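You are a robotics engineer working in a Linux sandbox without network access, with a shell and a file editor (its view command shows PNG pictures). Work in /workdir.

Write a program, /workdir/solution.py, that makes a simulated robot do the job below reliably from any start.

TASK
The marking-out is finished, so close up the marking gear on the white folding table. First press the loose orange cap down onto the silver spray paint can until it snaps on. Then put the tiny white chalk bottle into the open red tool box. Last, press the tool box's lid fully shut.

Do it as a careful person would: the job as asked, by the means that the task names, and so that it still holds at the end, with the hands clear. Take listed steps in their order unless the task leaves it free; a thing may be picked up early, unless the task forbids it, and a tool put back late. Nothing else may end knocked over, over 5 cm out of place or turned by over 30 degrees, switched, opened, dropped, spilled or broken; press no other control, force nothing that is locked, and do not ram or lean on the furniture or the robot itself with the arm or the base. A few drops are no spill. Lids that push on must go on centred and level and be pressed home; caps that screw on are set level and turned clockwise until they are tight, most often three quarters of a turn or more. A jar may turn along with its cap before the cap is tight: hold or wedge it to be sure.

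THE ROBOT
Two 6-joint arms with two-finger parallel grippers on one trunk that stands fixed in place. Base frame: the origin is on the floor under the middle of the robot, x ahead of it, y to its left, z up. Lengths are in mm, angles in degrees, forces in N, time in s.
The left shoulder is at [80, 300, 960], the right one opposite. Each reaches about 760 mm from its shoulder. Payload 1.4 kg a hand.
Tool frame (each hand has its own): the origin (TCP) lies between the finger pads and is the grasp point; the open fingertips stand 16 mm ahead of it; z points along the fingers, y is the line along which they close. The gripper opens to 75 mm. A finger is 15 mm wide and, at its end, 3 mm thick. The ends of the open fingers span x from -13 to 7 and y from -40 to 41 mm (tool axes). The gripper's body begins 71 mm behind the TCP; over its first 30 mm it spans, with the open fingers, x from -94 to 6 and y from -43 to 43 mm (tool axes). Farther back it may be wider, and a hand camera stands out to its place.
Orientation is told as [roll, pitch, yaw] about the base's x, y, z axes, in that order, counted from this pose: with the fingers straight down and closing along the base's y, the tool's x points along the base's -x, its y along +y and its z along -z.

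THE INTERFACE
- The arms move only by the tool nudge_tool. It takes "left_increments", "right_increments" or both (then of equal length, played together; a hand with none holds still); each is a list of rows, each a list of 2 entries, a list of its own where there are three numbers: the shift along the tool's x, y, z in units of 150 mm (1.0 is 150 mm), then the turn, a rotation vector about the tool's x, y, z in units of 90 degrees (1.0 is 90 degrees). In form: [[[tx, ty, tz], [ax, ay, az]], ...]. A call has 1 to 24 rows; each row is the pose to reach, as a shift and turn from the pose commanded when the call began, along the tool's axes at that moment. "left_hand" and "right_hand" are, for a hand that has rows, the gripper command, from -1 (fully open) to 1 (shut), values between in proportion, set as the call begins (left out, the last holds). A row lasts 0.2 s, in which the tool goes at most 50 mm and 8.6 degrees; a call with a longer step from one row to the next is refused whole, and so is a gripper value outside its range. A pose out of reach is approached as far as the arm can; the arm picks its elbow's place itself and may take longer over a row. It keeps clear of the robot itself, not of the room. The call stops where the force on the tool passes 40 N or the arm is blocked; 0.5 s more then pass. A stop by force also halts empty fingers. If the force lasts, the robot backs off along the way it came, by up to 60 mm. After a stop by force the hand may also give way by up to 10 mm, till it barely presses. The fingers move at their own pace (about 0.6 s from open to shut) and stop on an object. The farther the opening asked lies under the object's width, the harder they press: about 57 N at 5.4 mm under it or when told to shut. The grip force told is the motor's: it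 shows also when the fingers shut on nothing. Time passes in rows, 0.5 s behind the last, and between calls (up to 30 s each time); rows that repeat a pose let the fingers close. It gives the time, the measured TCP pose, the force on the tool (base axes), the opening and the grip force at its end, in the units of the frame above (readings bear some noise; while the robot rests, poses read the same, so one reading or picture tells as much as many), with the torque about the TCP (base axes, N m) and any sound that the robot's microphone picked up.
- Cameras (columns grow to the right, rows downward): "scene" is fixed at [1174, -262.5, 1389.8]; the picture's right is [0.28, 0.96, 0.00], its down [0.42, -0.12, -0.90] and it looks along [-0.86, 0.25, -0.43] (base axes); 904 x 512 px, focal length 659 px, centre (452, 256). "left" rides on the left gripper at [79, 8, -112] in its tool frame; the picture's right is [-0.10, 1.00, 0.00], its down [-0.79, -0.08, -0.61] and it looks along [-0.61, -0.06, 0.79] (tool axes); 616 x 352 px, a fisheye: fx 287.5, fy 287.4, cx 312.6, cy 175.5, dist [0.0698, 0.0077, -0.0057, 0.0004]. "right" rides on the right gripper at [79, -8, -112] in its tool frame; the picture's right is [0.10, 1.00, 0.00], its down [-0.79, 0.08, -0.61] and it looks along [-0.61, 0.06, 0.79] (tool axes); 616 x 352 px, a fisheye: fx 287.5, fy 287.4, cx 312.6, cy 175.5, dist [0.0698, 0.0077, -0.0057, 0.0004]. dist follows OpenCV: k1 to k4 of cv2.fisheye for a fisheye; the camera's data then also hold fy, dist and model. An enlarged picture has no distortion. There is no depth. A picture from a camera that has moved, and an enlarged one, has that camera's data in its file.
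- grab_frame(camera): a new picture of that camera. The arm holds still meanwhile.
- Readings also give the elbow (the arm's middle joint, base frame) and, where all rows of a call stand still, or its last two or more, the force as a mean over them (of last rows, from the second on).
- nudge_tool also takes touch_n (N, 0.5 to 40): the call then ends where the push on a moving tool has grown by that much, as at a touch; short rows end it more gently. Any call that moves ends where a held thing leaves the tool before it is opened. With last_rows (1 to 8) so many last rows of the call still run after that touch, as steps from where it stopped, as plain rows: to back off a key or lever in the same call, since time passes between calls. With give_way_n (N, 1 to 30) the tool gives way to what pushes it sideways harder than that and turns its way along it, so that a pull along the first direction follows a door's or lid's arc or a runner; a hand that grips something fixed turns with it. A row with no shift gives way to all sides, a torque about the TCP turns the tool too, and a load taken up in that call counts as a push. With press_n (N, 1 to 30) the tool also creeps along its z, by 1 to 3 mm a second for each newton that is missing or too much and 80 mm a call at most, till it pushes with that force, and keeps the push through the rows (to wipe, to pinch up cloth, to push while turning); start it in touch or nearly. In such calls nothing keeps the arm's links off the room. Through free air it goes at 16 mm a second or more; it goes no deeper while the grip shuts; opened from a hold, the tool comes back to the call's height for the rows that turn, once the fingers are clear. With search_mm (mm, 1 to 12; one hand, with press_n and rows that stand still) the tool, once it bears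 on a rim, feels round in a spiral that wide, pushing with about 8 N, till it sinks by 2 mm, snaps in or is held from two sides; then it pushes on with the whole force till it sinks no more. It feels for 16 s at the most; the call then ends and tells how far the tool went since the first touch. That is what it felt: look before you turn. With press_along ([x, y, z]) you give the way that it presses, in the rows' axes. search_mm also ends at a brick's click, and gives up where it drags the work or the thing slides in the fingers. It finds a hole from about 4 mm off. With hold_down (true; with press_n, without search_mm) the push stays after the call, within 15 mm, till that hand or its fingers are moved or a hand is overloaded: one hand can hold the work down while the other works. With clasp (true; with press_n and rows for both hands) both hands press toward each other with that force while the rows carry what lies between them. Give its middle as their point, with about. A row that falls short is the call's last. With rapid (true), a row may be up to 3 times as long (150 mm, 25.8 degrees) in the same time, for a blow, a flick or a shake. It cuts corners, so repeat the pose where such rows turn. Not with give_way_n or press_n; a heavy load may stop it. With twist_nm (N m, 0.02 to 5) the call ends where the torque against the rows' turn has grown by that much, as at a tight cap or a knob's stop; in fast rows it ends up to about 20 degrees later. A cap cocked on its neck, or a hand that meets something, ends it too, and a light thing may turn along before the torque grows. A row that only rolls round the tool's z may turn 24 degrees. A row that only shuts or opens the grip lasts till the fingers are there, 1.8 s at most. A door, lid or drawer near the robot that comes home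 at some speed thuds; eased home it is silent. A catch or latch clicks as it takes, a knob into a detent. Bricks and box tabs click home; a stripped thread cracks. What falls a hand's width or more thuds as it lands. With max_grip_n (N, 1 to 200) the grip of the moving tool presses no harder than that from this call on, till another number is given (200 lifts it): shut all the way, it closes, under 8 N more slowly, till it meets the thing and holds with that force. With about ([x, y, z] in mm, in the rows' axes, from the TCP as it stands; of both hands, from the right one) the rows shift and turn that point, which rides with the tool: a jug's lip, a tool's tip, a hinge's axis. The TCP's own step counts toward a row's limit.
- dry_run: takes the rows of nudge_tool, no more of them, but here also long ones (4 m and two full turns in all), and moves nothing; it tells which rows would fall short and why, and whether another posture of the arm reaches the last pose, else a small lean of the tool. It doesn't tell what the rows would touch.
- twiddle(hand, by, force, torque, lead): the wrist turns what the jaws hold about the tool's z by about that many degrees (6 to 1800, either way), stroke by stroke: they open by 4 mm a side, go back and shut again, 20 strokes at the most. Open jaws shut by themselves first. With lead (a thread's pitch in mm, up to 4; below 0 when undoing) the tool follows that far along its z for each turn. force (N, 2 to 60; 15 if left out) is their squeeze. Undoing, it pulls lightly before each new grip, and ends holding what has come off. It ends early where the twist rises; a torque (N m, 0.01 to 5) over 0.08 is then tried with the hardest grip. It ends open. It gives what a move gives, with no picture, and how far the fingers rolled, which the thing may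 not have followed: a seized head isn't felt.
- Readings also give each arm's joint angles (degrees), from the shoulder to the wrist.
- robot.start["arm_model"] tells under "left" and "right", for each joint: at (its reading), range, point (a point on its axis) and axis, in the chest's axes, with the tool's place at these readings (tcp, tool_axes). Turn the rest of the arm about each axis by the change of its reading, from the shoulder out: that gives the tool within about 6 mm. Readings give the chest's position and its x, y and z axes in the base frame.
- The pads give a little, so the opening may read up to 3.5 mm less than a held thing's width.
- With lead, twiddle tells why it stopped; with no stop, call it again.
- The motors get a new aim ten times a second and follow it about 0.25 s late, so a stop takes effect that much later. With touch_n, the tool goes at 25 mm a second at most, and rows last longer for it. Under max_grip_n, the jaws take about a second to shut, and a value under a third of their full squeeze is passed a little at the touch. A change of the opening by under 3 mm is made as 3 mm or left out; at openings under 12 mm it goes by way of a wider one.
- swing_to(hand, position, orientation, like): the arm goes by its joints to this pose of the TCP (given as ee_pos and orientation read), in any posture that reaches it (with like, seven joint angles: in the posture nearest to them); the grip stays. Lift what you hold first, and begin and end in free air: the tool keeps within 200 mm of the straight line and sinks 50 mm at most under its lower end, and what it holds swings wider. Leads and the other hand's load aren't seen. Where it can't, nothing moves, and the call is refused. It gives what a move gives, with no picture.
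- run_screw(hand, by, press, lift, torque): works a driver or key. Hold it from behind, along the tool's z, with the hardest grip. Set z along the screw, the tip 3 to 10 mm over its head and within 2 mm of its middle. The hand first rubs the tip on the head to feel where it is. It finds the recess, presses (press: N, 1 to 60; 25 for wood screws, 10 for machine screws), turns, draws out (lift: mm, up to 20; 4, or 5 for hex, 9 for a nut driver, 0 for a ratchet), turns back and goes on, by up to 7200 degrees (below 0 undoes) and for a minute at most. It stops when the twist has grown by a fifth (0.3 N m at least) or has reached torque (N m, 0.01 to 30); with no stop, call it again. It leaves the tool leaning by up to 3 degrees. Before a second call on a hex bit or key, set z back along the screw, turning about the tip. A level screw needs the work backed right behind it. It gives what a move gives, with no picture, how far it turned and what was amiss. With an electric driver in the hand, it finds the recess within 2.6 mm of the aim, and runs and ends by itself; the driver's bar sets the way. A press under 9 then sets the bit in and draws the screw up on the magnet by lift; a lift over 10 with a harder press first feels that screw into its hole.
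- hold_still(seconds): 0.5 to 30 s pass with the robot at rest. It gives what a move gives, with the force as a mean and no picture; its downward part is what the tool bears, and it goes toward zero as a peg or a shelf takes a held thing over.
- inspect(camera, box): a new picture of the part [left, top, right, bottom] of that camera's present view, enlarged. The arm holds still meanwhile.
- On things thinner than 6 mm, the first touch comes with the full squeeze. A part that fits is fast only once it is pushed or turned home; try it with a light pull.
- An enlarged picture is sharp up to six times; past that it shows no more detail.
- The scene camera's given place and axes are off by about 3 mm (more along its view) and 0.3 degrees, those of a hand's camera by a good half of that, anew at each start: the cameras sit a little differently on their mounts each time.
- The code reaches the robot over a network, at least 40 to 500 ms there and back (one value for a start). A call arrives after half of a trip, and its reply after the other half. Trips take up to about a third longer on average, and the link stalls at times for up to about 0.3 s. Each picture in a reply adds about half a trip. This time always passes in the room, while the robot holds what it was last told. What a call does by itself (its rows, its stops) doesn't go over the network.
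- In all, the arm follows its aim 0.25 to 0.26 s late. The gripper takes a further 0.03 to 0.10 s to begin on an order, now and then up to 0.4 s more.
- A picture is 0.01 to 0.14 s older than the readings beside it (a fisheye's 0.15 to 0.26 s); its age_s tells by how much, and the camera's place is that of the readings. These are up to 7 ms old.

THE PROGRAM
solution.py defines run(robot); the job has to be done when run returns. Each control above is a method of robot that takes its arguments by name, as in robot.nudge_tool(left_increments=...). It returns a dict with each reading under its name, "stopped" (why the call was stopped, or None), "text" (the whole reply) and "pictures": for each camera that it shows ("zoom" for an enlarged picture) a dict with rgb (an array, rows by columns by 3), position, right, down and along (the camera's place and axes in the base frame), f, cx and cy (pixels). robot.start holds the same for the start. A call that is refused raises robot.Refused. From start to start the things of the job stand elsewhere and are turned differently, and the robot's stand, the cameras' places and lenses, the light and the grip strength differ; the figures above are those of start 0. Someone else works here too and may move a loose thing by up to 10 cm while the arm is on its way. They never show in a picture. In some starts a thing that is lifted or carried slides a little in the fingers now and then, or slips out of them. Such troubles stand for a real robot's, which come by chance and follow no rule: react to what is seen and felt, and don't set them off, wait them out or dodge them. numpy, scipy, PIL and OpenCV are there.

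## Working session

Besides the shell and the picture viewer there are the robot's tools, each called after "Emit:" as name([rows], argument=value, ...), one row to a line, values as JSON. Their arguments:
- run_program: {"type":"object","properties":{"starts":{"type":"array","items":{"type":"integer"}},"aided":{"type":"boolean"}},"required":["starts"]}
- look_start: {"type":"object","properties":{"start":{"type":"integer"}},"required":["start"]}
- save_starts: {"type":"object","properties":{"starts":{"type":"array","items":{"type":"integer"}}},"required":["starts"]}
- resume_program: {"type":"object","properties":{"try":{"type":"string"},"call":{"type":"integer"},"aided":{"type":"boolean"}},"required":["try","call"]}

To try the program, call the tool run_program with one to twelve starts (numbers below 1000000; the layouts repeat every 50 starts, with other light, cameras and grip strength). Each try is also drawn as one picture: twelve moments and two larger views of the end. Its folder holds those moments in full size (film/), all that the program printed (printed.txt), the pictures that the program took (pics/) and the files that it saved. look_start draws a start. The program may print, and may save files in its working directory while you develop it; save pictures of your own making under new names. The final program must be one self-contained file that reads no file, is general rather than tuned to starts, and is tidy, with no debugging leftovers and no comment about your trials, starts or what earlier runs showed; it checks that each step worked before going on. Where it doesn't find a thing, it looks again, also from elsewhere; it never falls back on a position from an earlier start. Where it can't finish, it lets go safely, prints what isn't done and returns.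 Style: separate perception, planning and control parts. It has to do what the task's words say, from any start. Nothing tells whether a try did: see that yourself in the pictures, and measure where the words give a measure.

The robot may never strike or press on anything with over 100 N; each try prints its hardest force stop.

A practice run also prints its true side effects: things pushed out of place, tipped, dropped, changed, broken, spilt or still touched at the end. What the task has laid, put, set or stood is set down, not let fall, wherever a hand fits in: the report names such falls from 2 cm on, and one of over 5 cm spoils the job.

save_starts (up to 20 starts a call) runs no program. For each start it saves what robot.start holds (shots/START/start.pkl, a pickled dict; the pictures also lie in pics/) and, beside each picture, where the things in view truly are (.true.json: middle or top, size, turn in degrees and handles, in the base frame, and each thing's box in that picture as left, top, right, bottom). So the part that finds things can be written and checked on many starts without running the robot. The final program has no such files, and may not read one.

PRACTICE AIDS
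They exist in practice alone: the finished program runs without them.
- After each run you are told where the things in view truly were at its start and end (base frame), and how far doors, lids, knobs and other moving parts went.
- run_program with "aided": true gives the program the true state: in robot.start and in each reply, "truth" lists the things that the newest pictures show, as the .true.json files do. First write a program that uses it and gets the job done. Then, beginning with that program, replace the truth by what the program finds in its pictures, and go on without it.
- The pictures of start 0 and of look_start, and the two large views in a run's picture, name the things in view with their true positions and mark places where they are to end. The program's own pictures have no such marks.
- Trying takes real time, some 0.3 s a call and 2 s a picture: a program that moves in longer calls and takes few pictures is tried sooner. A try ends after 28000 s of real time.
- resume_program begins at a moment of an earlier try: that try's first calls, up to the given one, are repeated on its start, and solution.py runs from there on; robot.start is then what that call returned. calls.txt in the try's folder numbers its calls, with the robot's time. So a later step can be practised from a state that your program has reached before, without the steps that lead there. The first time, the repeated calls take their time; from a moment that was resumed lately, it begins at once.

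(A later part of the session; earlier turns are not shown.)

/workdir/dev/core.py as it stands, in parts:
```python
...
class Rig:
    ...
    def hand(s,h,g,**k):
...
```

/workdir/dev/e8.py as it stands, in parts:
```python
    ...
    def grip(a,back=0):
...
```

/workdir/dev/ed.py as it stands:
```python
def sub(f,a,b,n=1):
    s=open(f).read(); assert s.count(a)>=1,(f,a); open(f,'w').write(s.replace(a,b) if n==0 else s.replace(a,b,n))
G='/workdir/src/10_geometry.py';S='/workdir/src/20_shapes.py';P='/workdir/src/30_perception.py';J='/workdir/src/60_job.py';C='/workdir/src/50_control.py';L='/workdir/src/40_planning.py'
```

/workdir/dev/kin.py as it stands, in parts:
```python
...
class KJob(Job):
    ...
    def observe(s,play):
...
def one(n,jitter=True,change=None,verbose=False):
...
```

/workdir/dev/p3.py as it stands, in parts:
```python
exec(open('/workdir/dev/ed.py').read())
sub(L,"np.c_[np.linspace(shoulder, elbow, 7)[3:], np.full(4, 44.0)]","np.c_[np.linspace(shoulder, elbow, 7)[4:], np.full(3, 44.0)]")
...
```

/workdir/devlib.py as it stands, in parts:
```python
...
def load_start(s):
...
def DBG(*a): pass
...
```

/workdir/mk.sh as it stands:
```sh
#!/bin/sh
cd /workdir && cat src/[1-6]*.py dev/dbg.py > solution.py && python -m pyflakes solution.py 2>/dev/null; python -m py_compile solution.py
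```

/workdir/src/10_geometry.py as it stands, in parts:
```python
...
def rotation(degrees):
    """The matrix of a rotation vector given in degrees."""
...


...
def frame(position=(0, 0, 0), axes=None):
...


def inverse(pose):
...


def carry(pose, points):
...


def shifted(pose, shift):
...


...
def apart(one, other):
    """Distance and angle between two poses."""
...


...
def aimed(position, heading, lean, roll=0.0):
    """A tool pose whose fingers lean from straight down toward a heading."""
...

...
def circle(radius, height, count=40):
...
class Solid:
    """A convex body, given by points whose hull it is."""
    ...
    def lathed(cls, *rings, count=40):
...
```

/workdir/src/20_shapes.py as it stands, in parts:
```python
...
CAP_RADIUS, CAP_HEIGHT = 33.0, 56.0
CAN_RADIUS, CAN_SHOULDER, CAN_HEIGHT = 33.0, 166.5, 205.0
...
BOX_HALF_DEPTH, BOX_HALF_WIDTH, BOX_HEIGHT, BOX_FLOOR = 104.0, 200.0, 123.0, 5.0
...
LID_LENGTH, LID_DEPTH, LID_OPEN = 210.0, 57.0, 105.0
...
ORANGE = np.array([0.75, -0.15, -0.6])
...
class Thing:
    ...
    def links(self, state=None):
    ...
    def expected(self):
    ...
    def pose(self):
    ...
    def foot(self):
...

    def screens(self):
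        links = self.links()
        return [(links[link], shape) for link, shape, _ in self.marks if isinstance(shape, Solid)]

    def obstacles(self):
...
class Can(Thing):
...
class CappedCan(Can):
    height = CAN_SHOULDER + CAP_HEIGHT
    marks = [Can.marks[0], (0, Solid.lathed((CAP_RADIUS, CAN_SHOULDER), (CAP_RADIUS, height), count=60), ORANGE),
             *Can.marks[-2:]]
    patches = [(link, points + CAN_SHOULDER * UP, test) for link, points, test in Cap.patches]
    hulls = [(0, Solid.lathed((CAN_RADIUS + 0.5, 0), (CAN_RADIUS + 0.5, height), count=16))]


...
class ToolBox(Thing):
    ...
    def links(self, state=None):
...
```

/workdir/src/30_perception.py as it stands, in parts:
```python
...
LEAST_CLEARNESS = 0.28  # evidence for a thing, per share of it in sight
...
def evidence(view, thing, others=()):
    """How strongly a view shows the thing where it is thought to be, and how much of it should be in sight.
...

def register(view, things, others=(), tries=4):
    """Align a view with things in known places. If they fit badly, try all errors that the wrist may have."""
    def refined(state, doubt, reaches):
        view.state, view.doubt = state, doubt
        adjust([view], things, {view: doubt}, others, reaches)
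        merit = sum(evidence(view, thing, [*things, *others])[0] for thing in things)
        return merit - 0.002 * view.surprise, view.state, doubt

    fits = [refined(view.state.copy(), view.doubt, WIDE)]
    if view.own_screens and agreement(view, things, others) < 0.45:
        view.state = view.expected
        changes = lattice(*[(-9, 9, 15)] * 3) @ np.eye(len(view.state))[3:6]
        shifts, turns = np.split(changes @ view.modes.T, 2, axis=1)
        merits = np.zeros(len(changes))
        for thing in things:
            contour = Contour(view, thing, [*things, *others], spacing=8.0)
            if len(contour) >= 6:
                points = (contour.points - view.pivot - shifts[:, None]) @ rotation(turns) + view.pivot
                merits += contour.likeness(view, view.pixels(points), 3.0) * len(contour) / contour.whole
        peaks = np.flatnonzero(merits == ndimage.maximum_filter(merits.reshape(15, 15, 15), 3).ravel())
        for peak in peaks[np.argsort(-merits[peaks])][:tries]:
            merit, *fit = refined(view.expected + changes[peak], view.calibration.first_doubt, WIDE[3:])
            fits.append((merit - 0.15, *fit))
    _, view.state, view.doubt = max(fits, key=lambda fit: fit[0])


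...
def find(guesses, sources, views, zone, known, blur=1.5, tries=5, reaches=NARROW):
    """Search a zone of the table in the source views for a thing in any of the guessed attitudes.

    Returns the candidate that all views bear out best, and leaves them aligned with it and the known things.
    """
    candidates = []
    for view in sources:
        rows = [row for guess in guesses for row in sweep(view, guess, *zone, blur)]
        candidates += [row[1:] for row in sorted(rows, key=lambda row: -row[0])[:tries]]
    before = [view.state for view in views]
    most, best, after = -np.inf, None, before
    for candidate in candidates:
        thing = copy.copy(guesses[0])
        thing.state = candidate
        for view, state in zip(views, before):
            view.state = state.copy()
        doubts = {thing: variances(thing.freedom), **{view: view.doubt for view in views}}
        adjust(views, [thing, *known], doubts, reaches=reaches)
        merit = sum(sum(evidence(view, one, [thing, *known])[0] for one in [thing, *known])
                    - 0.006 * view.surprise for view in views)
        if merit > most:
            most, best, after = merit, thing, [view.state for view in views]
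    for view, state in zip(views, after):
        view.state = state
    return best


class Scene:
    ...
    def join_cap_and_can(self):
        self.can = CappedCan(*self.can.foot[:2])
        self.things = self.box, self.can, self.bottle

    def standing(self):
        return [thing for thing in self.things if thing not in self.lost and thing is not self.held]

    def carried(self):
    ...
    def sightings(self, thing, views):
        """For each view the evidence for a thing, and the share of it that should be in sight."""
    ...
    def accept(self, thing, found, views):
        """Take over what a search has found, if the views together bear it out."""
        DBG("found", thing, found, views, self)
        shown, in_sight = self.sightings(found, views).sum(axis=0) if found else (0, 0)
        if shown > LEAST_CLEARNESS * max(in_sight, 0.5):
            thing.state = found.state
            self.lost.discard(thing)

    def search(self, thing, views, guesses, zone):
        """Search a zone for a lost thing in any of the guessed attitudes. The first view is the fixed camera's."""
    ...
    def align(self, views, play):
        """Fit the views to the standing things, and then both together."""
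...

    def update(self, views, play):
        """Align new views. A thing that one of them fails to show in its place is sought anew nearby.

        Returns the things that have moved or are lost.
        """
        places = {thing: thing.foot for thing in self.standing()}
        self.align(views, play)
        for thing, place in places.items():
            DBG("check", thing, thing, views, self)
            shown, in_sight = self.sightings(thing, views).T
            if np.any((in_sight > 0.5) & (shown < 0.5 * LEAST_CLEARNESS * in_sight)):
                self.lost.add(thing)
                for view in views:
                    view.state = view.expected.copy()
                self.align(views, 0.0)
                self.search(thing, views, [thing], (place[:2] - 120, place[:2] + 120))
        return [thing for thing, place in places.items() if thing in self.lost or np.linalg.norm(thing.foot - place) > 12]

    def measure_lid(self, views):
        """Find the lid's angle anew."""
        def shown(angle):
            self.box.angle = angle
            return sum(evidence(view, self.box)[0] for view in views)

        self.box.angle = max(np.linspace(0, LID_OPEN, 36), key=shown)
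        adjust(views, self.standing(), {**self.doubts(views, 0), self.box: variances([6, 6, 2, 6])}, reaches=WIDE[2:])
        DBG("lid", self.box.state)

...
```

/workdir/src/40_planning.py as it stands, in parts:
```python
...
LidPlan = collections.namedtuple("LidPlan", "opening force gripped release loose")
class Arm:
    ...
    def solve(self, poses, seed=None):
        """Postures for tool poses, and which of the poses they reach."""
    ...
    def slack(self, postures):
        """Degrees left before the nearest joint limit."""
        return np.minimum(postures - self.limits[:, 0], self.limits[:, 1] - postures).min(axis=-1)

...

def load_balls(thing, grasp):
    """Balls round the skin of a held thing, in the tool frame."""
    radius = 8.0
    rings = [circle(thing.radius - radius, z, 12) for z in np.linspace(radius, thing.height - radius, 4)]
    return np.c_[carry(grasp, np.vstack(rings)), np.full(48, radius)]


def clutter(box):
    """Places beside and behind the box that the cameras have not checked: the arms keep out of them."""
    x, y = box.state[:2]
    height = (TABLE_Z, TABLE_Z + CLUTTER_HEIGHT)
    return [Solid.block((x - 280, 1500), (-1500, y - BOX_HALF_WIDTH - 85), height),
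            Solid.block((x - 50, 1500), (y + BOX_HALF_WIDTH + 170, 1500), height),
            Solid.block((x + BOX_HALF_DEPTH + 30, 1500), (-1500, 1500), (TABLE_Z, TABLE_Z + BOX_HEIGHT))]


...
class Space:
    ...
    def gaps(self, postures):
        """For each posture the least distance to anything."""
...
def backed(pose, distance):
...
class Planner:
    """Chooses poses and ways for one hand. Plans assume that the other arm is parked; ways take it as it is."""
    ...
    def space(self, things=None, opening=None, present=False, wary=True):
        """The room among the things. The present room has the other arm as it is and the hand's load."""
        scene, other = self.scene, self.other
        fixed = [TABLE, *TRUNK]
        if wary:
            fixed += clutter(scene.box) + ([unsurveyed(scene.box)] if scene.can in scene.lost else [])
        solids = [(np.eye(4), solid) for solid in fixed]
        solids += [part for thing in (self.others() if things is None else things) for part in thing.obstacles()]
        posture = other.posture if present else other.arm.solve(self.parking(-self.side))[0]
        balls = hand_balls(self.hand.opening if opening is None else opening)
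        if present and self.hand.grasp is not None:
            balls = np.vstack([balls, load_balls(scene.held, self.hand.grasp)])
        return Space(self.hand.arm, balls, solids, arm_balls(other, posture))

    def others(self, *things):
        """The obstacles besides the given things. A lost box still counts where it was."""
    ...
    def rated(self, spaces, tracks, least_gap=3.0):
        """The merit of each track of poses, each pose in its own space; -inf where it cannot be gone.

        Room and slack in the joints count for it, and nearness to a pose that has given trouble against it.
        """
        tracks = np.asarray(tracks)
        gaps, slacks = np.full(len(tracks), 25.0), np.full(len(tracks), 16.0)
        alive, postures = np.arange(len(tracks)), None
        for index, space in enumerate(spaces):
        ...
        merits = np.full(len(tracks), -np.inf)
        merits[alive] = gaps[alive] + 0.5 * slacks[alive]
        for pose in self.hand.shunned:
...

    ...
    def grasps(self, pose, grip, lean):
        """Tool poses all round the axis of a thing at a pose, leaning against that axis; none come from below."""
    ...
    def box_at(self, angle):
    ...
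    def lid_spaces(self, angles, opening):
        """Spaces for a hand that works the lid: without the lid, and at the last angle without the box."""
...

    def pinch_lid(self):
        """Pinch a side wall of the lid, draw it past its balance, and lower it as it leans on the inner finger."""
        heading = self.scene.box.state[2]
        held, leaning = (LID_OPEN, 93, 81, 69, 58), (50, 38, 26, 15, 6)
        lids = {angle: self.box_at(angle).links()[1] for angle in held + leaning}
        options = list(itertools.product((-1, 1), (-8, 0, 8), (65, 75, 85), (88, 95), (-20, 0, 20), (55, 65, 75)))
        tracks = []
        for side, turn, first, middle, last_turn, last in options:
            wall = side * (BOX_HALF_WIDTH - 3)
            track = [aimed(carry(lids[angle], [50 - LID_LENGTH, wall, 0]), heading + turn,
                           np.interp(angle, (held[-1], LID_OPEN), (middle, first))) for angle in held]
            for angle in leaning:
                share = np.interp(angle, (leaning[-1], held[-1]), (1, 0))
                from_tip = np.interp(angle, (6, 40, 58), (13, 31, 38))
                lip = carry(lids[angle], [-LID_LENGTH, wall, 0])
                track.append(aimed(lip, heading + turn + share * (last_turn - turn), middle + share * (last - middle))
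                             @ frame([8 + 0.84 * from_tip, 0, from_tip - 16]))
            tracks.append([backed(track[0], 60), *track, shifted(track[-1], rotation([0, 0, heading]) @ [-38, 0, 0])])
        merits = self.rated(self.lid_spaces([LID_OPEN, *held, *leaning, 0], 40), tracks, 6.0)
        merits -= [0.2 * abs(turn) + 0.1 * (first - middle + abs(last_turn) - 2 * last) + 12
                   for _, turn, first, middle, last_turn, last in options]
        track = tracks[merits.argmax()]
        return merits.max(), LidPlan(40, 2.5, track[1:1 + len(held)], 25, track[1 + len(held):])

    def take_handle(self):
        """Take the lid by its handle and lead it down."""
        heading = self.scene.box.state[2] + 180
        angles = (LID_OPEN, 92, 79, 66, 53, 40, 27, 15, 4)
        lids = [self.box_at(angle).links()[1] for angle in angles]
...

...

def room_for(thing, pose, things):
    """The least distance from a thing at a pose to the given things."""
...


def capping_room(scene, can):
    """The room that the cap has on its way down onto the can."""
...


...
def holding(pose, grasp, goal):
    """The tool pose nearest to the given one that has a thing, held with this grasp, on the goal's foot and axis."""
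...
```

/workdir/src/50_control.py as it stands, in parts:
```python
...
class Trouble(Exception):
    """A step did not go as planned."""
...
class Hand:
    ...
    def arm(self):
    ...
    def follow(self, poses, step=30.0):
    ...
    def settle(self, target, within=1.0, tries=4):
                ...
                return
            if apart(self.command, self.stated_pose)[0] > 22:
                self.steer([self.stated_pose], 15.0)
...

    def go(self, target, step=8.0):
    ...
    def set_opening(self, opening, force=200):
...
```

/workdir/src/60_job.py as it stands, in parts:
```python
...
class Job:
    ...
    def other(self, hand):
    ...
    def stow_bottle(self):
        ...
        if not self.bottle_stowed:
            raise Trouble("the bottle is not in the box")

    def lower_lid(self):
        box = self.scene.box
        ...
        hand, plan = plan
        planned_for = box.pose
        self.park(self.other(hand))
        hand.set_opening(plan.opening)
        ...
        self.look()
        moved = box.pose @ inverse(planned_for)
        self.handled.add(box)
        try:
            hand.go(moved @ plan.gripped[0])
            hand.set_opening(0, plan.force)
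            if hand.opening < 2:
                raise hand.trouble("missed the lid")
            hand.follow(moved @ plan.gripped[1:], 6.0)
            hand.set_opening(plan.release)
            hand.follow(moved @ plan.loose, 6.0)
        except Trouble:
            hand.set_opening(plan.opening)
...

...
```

View /workdir/view/a.png

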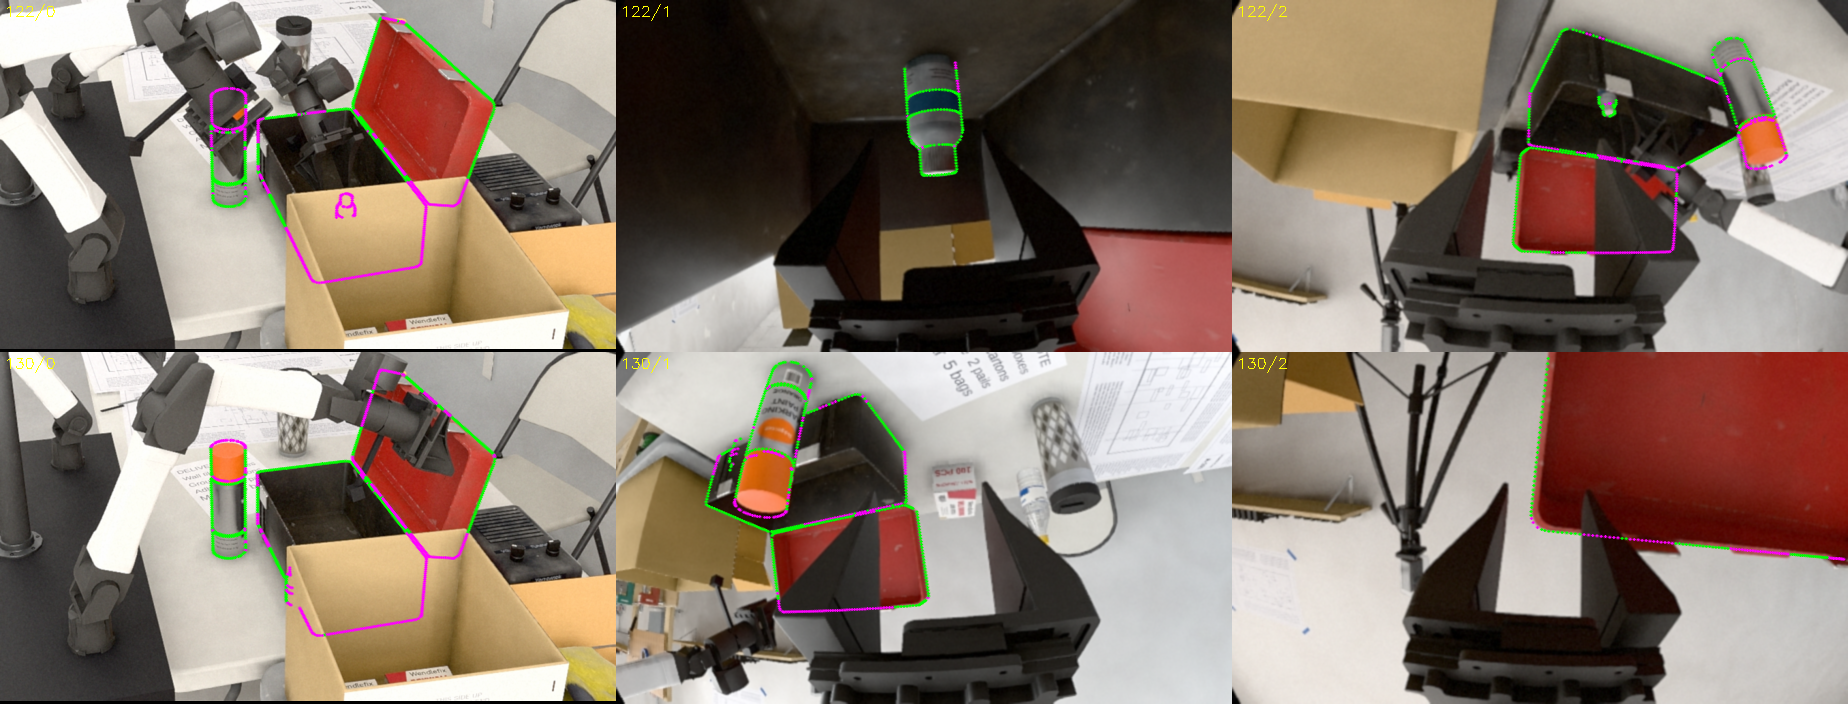

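```bash
cd /workdir; python - <<'E'
exec(open('/workdir/dev/ed.py').read())
# shapes
sub(S,'''    height = CAN_SHOULDER + CAP_HEIGHT
    marks = [Can.marks[0], (0, Solid.lathed((CAP_RADIUS, CAN_SHOULDER), (CAP_RADIUS, height), count=60), ORANGE),
             *Can.marks[-2:]]''','''    height = CAN_SHOULDER + CAP_HEIGHT - 2
    marks = [Can.marks[0], *Can.marks[-2:],
             (0, Solid.lathed((CAP_RADIUS, CAN_SHOULDER), (CAP_RADIUS, height - 1), (CAP_RADIUS - 1, height), count=60),
              ORANGE)]''')
sub(S,'''    def screens(self):''','''    def skin(self, pose):
        """Balls (x, y, z, radius) round the inside of the thing's skin, with the thing at a pose."""
        radius = 8.0
        rings = [circle(self.radius - radius, z, 12) for z in np.linspace(radius, self.height - radius, 4)]
        return np.c_[carry(pose, np.vstack(rings)), np.full(48, radius)]

    def room(self, pose, others):
        """The least distance from the thing at a pose to the other things."""
        balls = self.skin(pose)
        return min((((carry(inverse(place), balls[:, :3]) @ solid.planes[:, :3].T + solid.planes[:, 3]).max(axis=1)
                     - balls[:, 3]).min() for other in others for place, solid in other.obstacles()), default=np.inf)

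    def screens(self):''')
s=open(L).read()
a=s.index('def load_balls'); b=s.index('def clutter'); s=s[:a]+s[b:]
a=s.index('def room_for'); b=s.index('def capping_room'); s=s[:a]+s[b:]
s=s.replace("load_balls(scene.held, self.hand.grasp)","scene.held.skin(self.hand.grasp)")
import re
s=re.sub(r'room_for\(([\w.]+), ',r'\1.room(',s)
open(L,'w').write(s)
# perception
sub(P,'''        merit = sum(sum(evidence(view, one, [thing, *known])[0] for one in [thing, *known])
                    - 0.006 * view.surprise for view in views)
        if merit > most:''','''        merit = support(views, [thing, *known])
        if merit > most and (isinstance(thing, ToolBox) or thing.room(thing.pose, known) > -6):''')
sub(P,'''        merit = sum(evidence(view, thing, [*things, *others])[0] for thing in things)
        return merit - 0.002 * view.surprise, view.state, doubt''','''        return support([view], things, others), view.state, doubt''')
sub(P,'''def register(view''','''def support(views, things, others=()):
    """How well views bear out the things, less what they had to be bent for it."""
    return sum(sum(evidence(view, thing, [*things, *others])[0] for thing in things) - 0.004 * view.surprise
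               for view in views)


def register(view''')
sub(P,"LEAST_CLEARNESS * max(in_sight, 0.5):","LEAST_CLEARNESS * max(in_sight, 1.2):")
s=open(P).read(); a=s.index('    def update(self'); b=s.index('    def measure_lid')
s=s[:a]+'''    def update(self, views, play):
        """Align new views, and check that they show each thing in its place. Returns those that are not there."""
        places = {thing: thing.foot for thing in self.standing()}
        self.align(views, play)
        for thing in places:
            DBG("check", thing, thing, views, self)
            shown, in_sight = self.sightings(thing, views).T
            if np.any((in_sight > 0.5) & (shown < 0.5 * LEAST_CLEARNESS * in_sight)):
                self.seek_nearby(thing, views, np.any(shown > LEAST_CLEARNESS * np.maximum(in_sight, 0.4)))
        return [thing for thing, place in places.items() if thing in self.lost or np.linalg.norm(thing.foot - place) > 12]

    def seek_nearby(self, thing, views, seen):
        """Seek a thing anew round its place. If a view has seen it there, another place must be clearly better."""
        merit, place = support(views, self.standing(), self.carried()), thing.foot[:2]
        states = {body: body.state.copy() for body in [*views, *self.standing()]}
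        self.lost.add(thing)
        for view in views:
            view.state = view.expected.copy()
        self.align(views, 0.0)
        self.search(thing, views, [thing], (place - 120, place + 120))
        if seen and (thing in self.lost or support(views, self.standing(), self.carried()) < merit + 0.15):
            self.lost.discard(thing)
            for body, state in states.items():
                body.state = state

'''+s[b:]
open(P,'w').write(s)
sub(P,'''        self.things = self.box, self.can, self.bottle
''','''        self.things = self.box, self.can, self.bottle

    def forget_bottle(self):
        self.things = self.box, self.can
''')
sub(J,'''            raise Trouble("the bottle is not in the box")
''','''            raise Trouble("the bottle is not in the box")
        scene.forget_bottle()
''')
# planning
sub(L,"merits[alive] = gaps[alive] + 0.5 * slacks[alive]","merits[alive] = 25 * -np.expm1(-gaps[alive] / 10) + 14 * -np.expm1(-slacks[alive] / 6)")
sub(L,"gaps, slacks = np.full(len(tracks), 25.0), np.full(len(tracks), 16.0)","gaps, slacks = np.full((2, len(tracks)), 40.0)")
s=open(L).read(); a=s.index('    def pinch_lid'); b=s.index('    def take_handle')
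s=s[:a]+'''    def pinch_lid(self):
        """Pinch a side wall of the lid, draw it past its balance, and lower it as it leans on the inner finger.

        At first the hand turns ahead of the lid, so that the pinch helps and the box is not dragged along.
        """
        heading = self.scene.box.state[2]
        held, leaning = (LID_OPEN, 93, 81, 69, 58), (50, 38, 26, 15, 6)
        lids = {angle: self.box_at(angle).links()[1] for angle in held + leaning}
        options = list(itertools.product((-1, 1), (-6, 0, 6), (60, 68, 76, 84), (90, 98), (-20, 0, 20), (55, 65, 75)))
        tracks = []
        for side, turn, first, middle, last_turn, last in options:
            wall = side * (BOX_HALF_WIDTH - 3)
            track = [aimed(carry(lids[angle], [50 - LID_LENGTH, wall, 0]), heading + turn,
                           np.interp(angle, (58, 81, LID_OPEN), (90, middle, first))) for angle in held]
            for angle in leaning:
                share = np.interp(angle, (leaning[-1], leaning[0]), (1, 0))
                from_tip = np.interp(angle, (6, 40, 58), (13, 31, 38))
                lip = carry(lids[angle], [-LID_LENGTH, wall, 0])
                track.append(aimed(lip, heading + turn + share * (last_turn - turn), 87 + share * (last - 87))
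                             @ frame([8 + 0.84 * from_tip, 0, from_tip - 16]))
            tracks.append([backed(track[0], 60), *track, shifted(track[-1], rotation([0, 0, heading]) @ [-38, 0, 0])])
        merits = self.rated(self.lid_spaces([LID_OPEN, *held, *leaning, 0], 40), tracks, 6.0)
        merits -= [abs(turn) + 0.4 * max(30 + first - middle, 0) + 0.1 * abs(last_turn) + 0.2 * (75 - last)
                   for _, turn, first, middle, last_turn, last in options]
        track = tracks[merits.argmax()]
        return merits.max(), LidPlan(40, 2.5, track[1:2 + len(held)], 25, track[2 + len(held):])

'''+s[b:]
open(L,'w').write(s)
sub(C,"self.stated_pose)[0] > 22:","self.stated_pose)[0] > 42:")
sub(J,'''        moved = box.pose @ inverse(planned_for)
        self.handled.add(box)
        try:
            hand.go(moved @ plan.gripped[0])
''','''        self.handled.add(box)
        try:
            hand.go(box.pose @ gripped[0])
''')
sub(J,'''        planned_for = box.pose
''','''        gripped, loose = inverse(box.pose) @ plan.gripped, inverse(box.pose) @ plan.loose
''')
sub(J,'''            hand.follow(moved @ plan.gripped[1:], 6.0)
            hand.set_opening(plan.release)
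            hand.follow(moved @ plan.loose, 6.0)
''','''            hand.follow(box.pose @ gripped[1:3], 5.0)
            self.observe(2.0)
            hand.follow(box.pose @ gripped[3:], 6.0)
            hand.set_opening(plan.release)
            hand.follow(box.pose @ loose, 6.0)
''')
E
./mk.sh; export OMP_NUM_THREADS=1; (python dev/kin.py 0 1 3 4 5 6 7 8 10 11 12 13 14 15 > /tmp/r1.txt 2>&1 & python dev/kin.py 16 17 18 19 20 21 22 23 24 25 26 27 28 29 > /tmp/r2.txt 2>&1; wait); cat /tmp/r1.txt /tmp/r2.txt | cut -c1-150 | sed 's/rows//; s/\[\]//' | paste - -
```

```text
0 5s  338 l20/10 r31/50 r34 r38 	1 6s  341 r20/60 l22/-10 r23 r38 
3 5s  290 r33/30 r34/30 r31 r38 	4 6s  381 r32/30 l33/20 r26/50 r34 r38  cap_can: the cap had to be gripped anew
5 5s  347 r25/30 l33/40 r30 r38 	6 5s  304 r31/30 r29/50 r31 r38 
7 5s  288 r19/20 r30/50 r34 r37 	8 5s  340 r34/30 l31/50 l35 r37 
10 4s  291 l32/20 r34/30 r30 r38 	11 5s  347 l33/30 r30/50 l34 r37 
12 5s  290 r29/30 r33/40 r31 r38 	13 6s  331 r33/30 l33/30 l32 r38 
14 5s  290 r23/50 r29/50 r33 r38 	15 4s  296 l24/30 r26/50 r30 r38 
16 5s  299 r33/30 r30/50 r32 r37 	17 6s  300 r33/30 r28/10 r31 r38 
18 6s  331 r33/30 r29/10 l34 r37 	19 5s  325 l31/20 l31/50 r33 r37 
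20 5s  285 r24/20 r33/40 r32 r38 	21 5s  357 l33/30 r30/10 l36 r38 
22 4s  326 l16/60 r25/50 r31 r38 	23 5s  336 r22/50 l28/50 r31 r38 
24 5s  354 r29/30 l25/50 r31 r38 	25 4s  313 l32/40 r20/60 r33 r37 
26 5s  342 l33/30 r32/40 l34 r38 	27 5s  289 r29/40 r26/50 r31 r38 
28 5s  285 r26/50 r31/50 r34 r38 	29 5s  290 r19/60 r31/50 r34 r38 
```

```bash
cd /workdir; cat > /tmp/t.py <<'E'
import sys; sys.path.insert(0,'/workdir/dev')
from kin import *
P0=Planner.place
def pl(self,thing,grip,lean,goals,hover,grasp=None):
    r=P0(self,thing,grip,lean,goals,hover,grasp)
    if grasp is not None and not np.isfinite(r[0]):
        print(self.hand.side,lean,grasp[:3,3],grasp[:3,2],P0(self,thing,grip,lean,goals,hover)[0])
        poses=self.grasps(goals[0],grip,lean); sp=self.space(self.others(thing),grip.opening)
        for p in poses:
            h=holding(p,grasp,goals[0]); q,ok=sp.arm.solve(h); q0,ok0=sp.arm.solve(p)
            if ok0[0]: print(apart(h,p),ok,q,sp.gaps(q),sp.gaps(q0))
    return r
Planner.place=pl
j=one(4)
E
python /tmp/t.py | head -20
```

```text
right 30 [18.2  0.9 30.5] [-0.5  0.  -0.9] 31.767225179222173
(np.float64(4.135897973186049), np.float64(3.5374702099199182)) [ True] [[ 49.5  51.1  40.6  67.4 109.1  46.7]] [15.1] [16.9]
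(np.float64(4.135897973186046), np.float64(3.537470209919919)) [ True] [[ 48.4  47.1  48.4  59.4 102.8  31.3]] [15.2] [16.9]
(np.float64(4.135897973186069), np.float64(3.537470209919917)) [ True] [[47.3 45.4 51.6 55.5 95.6 16.7]] [14.8] [16.9]
(np.float64(4.135897973186074), np.float64(3.537470209919918)) [ True] [[46.1 45.7 51.2 55.2 88.1  2.4]] [15.1] [16.9]
(np.float64(4.135897973186053), np.float64(3.537470209919916)) [ True] [[ 45.1  47.8  47.3  58.4  80.7 -12. ]] [15.2] [16.9]
(np.float64(4.13589797318605), np.float64(3.537470209919919)) [ True] [[ 44.2  52.4  38.4  65.9  73.9 -26.8]] [14.8] [16.9]
(np.float64(4.135897973186064), np.float64(3.537470209919919)) [False] [[ 43.5  63.   24.   81.   68.4 -42.2]] [-8.2] [16.9]
4 7s rows 381 r32/30 l33/20 r26/50 r34 r38 [] cap_can: the cap had to be gripped anew
```

```bash
cd /workdir; python - <<'E'
exec(open('/workdir/dev/ed.py').read())
sub(L,'''        """Degrees left before the nearest joint limit."""
        return np.minimum(postures - self.limits[:, 0], self.limits[:, 1] - postures).min(axis=-1)''','''        """Degrees left before the nearest joint limit; those of a stretched elbow give little way and count less."""
        return np.minimum((postures - self.limits[:, 0]) * [1, 1, 0.4, 1, 1, 1], self.limits[:, 1] - postures).min(axis=-1)''')
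E
python - <<'E'
import sys; sys.path.insert(0,'/workdir')
from devlib import *
for n in range(30):
    st,T=load_start(n); b=T['tool box']
    if n in(2,9) or abs(b.state[2])>0.5 or b.state[0]%10: print(n,b.state,*[(k,T[k].foot[:2]) for k in('cap','can','bottle') if k in T],st['left_ee_pos'],st['right_ee_pos'])
E
timeout 300 python dev/kin.py 9 | cut -c1-400; python - <<'E'
import cv2,numpy as np
a=[cv2.imread(f'/workdir/shots/{n}/pics/000_scene.png') for n in (2,9)]
cv2.imwrite('/workdir/view/a.png',np.hstack(a))
E
```

```text
2 [568. -98. 181. 105.] ('cap', array([260.,  50.])) ('can', array([345.,  56.])) ('bottle', array([ 392., -140.])) [397.8, 298.9, 884.6] [483.1, -195.0, 876.5]
7 [596. -33.   1. 105.] ('cap', array([260., 100.])) ('can', array([357.,  84.])) ('bottle', array([274., -35.])) [397.2, 302.7, 886.0] [387.5, -223.8, 884.9]
9 [666. -36. 173. 105.] ('cap', array([360., 100.])) ('can', array([443.,  15.])) ('bottle', array([397., -60.])) [396.8, 299.5, 885.4] [302.6, -300.3, 884.6]
16 [ 618. -107.   -1.  105.] ('cap', array([310.,  50.])) ('can', array([448., -30.])) ('bottle', array([ 275., -149.])) [394.4, 299.8, 890.4] [398.1, -299.9, 885.5]
17 [597. -96.   5. 105.] ('cap', array([310.,  50.])) ('can', array([295., 149.])) ('bottle', array([ 422., -202.])) [397.7, 301.5, 885.0] [396.6, -302.4, 884.3]
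18 [ 605. -105.    5.  105.] ('cap', array([310.,  50.])) ('can', array([434., -40.])) ('bottle', array([ 378., -168.])) [398.1, 302.7, 885.6] [397.6, -300.8, 884.4]
20 [552. -85.  -1. 105.] ('cap', array([260.,  50.])) ('can', array([362.,  48.])) ('bottle', array([350., -48.])) [397.0, 299.5, 884.9] [397.5, -297.7, 884.2]
21 [596. -87.   7. 105.] ('cap', array([310.,  50.])) ('can', array([385., -60.])) ('bottle', array([ 290., -139.])) [397.1, 299.0, 886.4] [398.1, -299.6, 885.7]
27 [534.  -9.   0. 105.] ('cap', array([260., 150.])) ('can', array([369., 148.])) ('bottle', array([372.,  63.])) [397.4, 299.3, 884.2] [385.5, -219.7, 883.9]
29 [598. -76.  -2. 105.] ('cap', array([310.,  50.])) ('can', array([399.,  44.])) ('bottle', array([358., -39.])) [397.8, 297.8, 887.0] [398.7, -299.7, 885.7]
9 10s rows 214 l25/70 l30/50 l-inf l-inf l-inf l-inf l-inf l-inf [] cap_can: the can had to be set down elsewhere first stow_bottle: there is no way to bring the bottle into the box stow_bottle: there is no way to bring the bottle into the box stow_bottle: there is no way to bring the bottle into the box stow_bottle: there is no way to bring the bottle into the box stow_bottle: there is no way to 
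```

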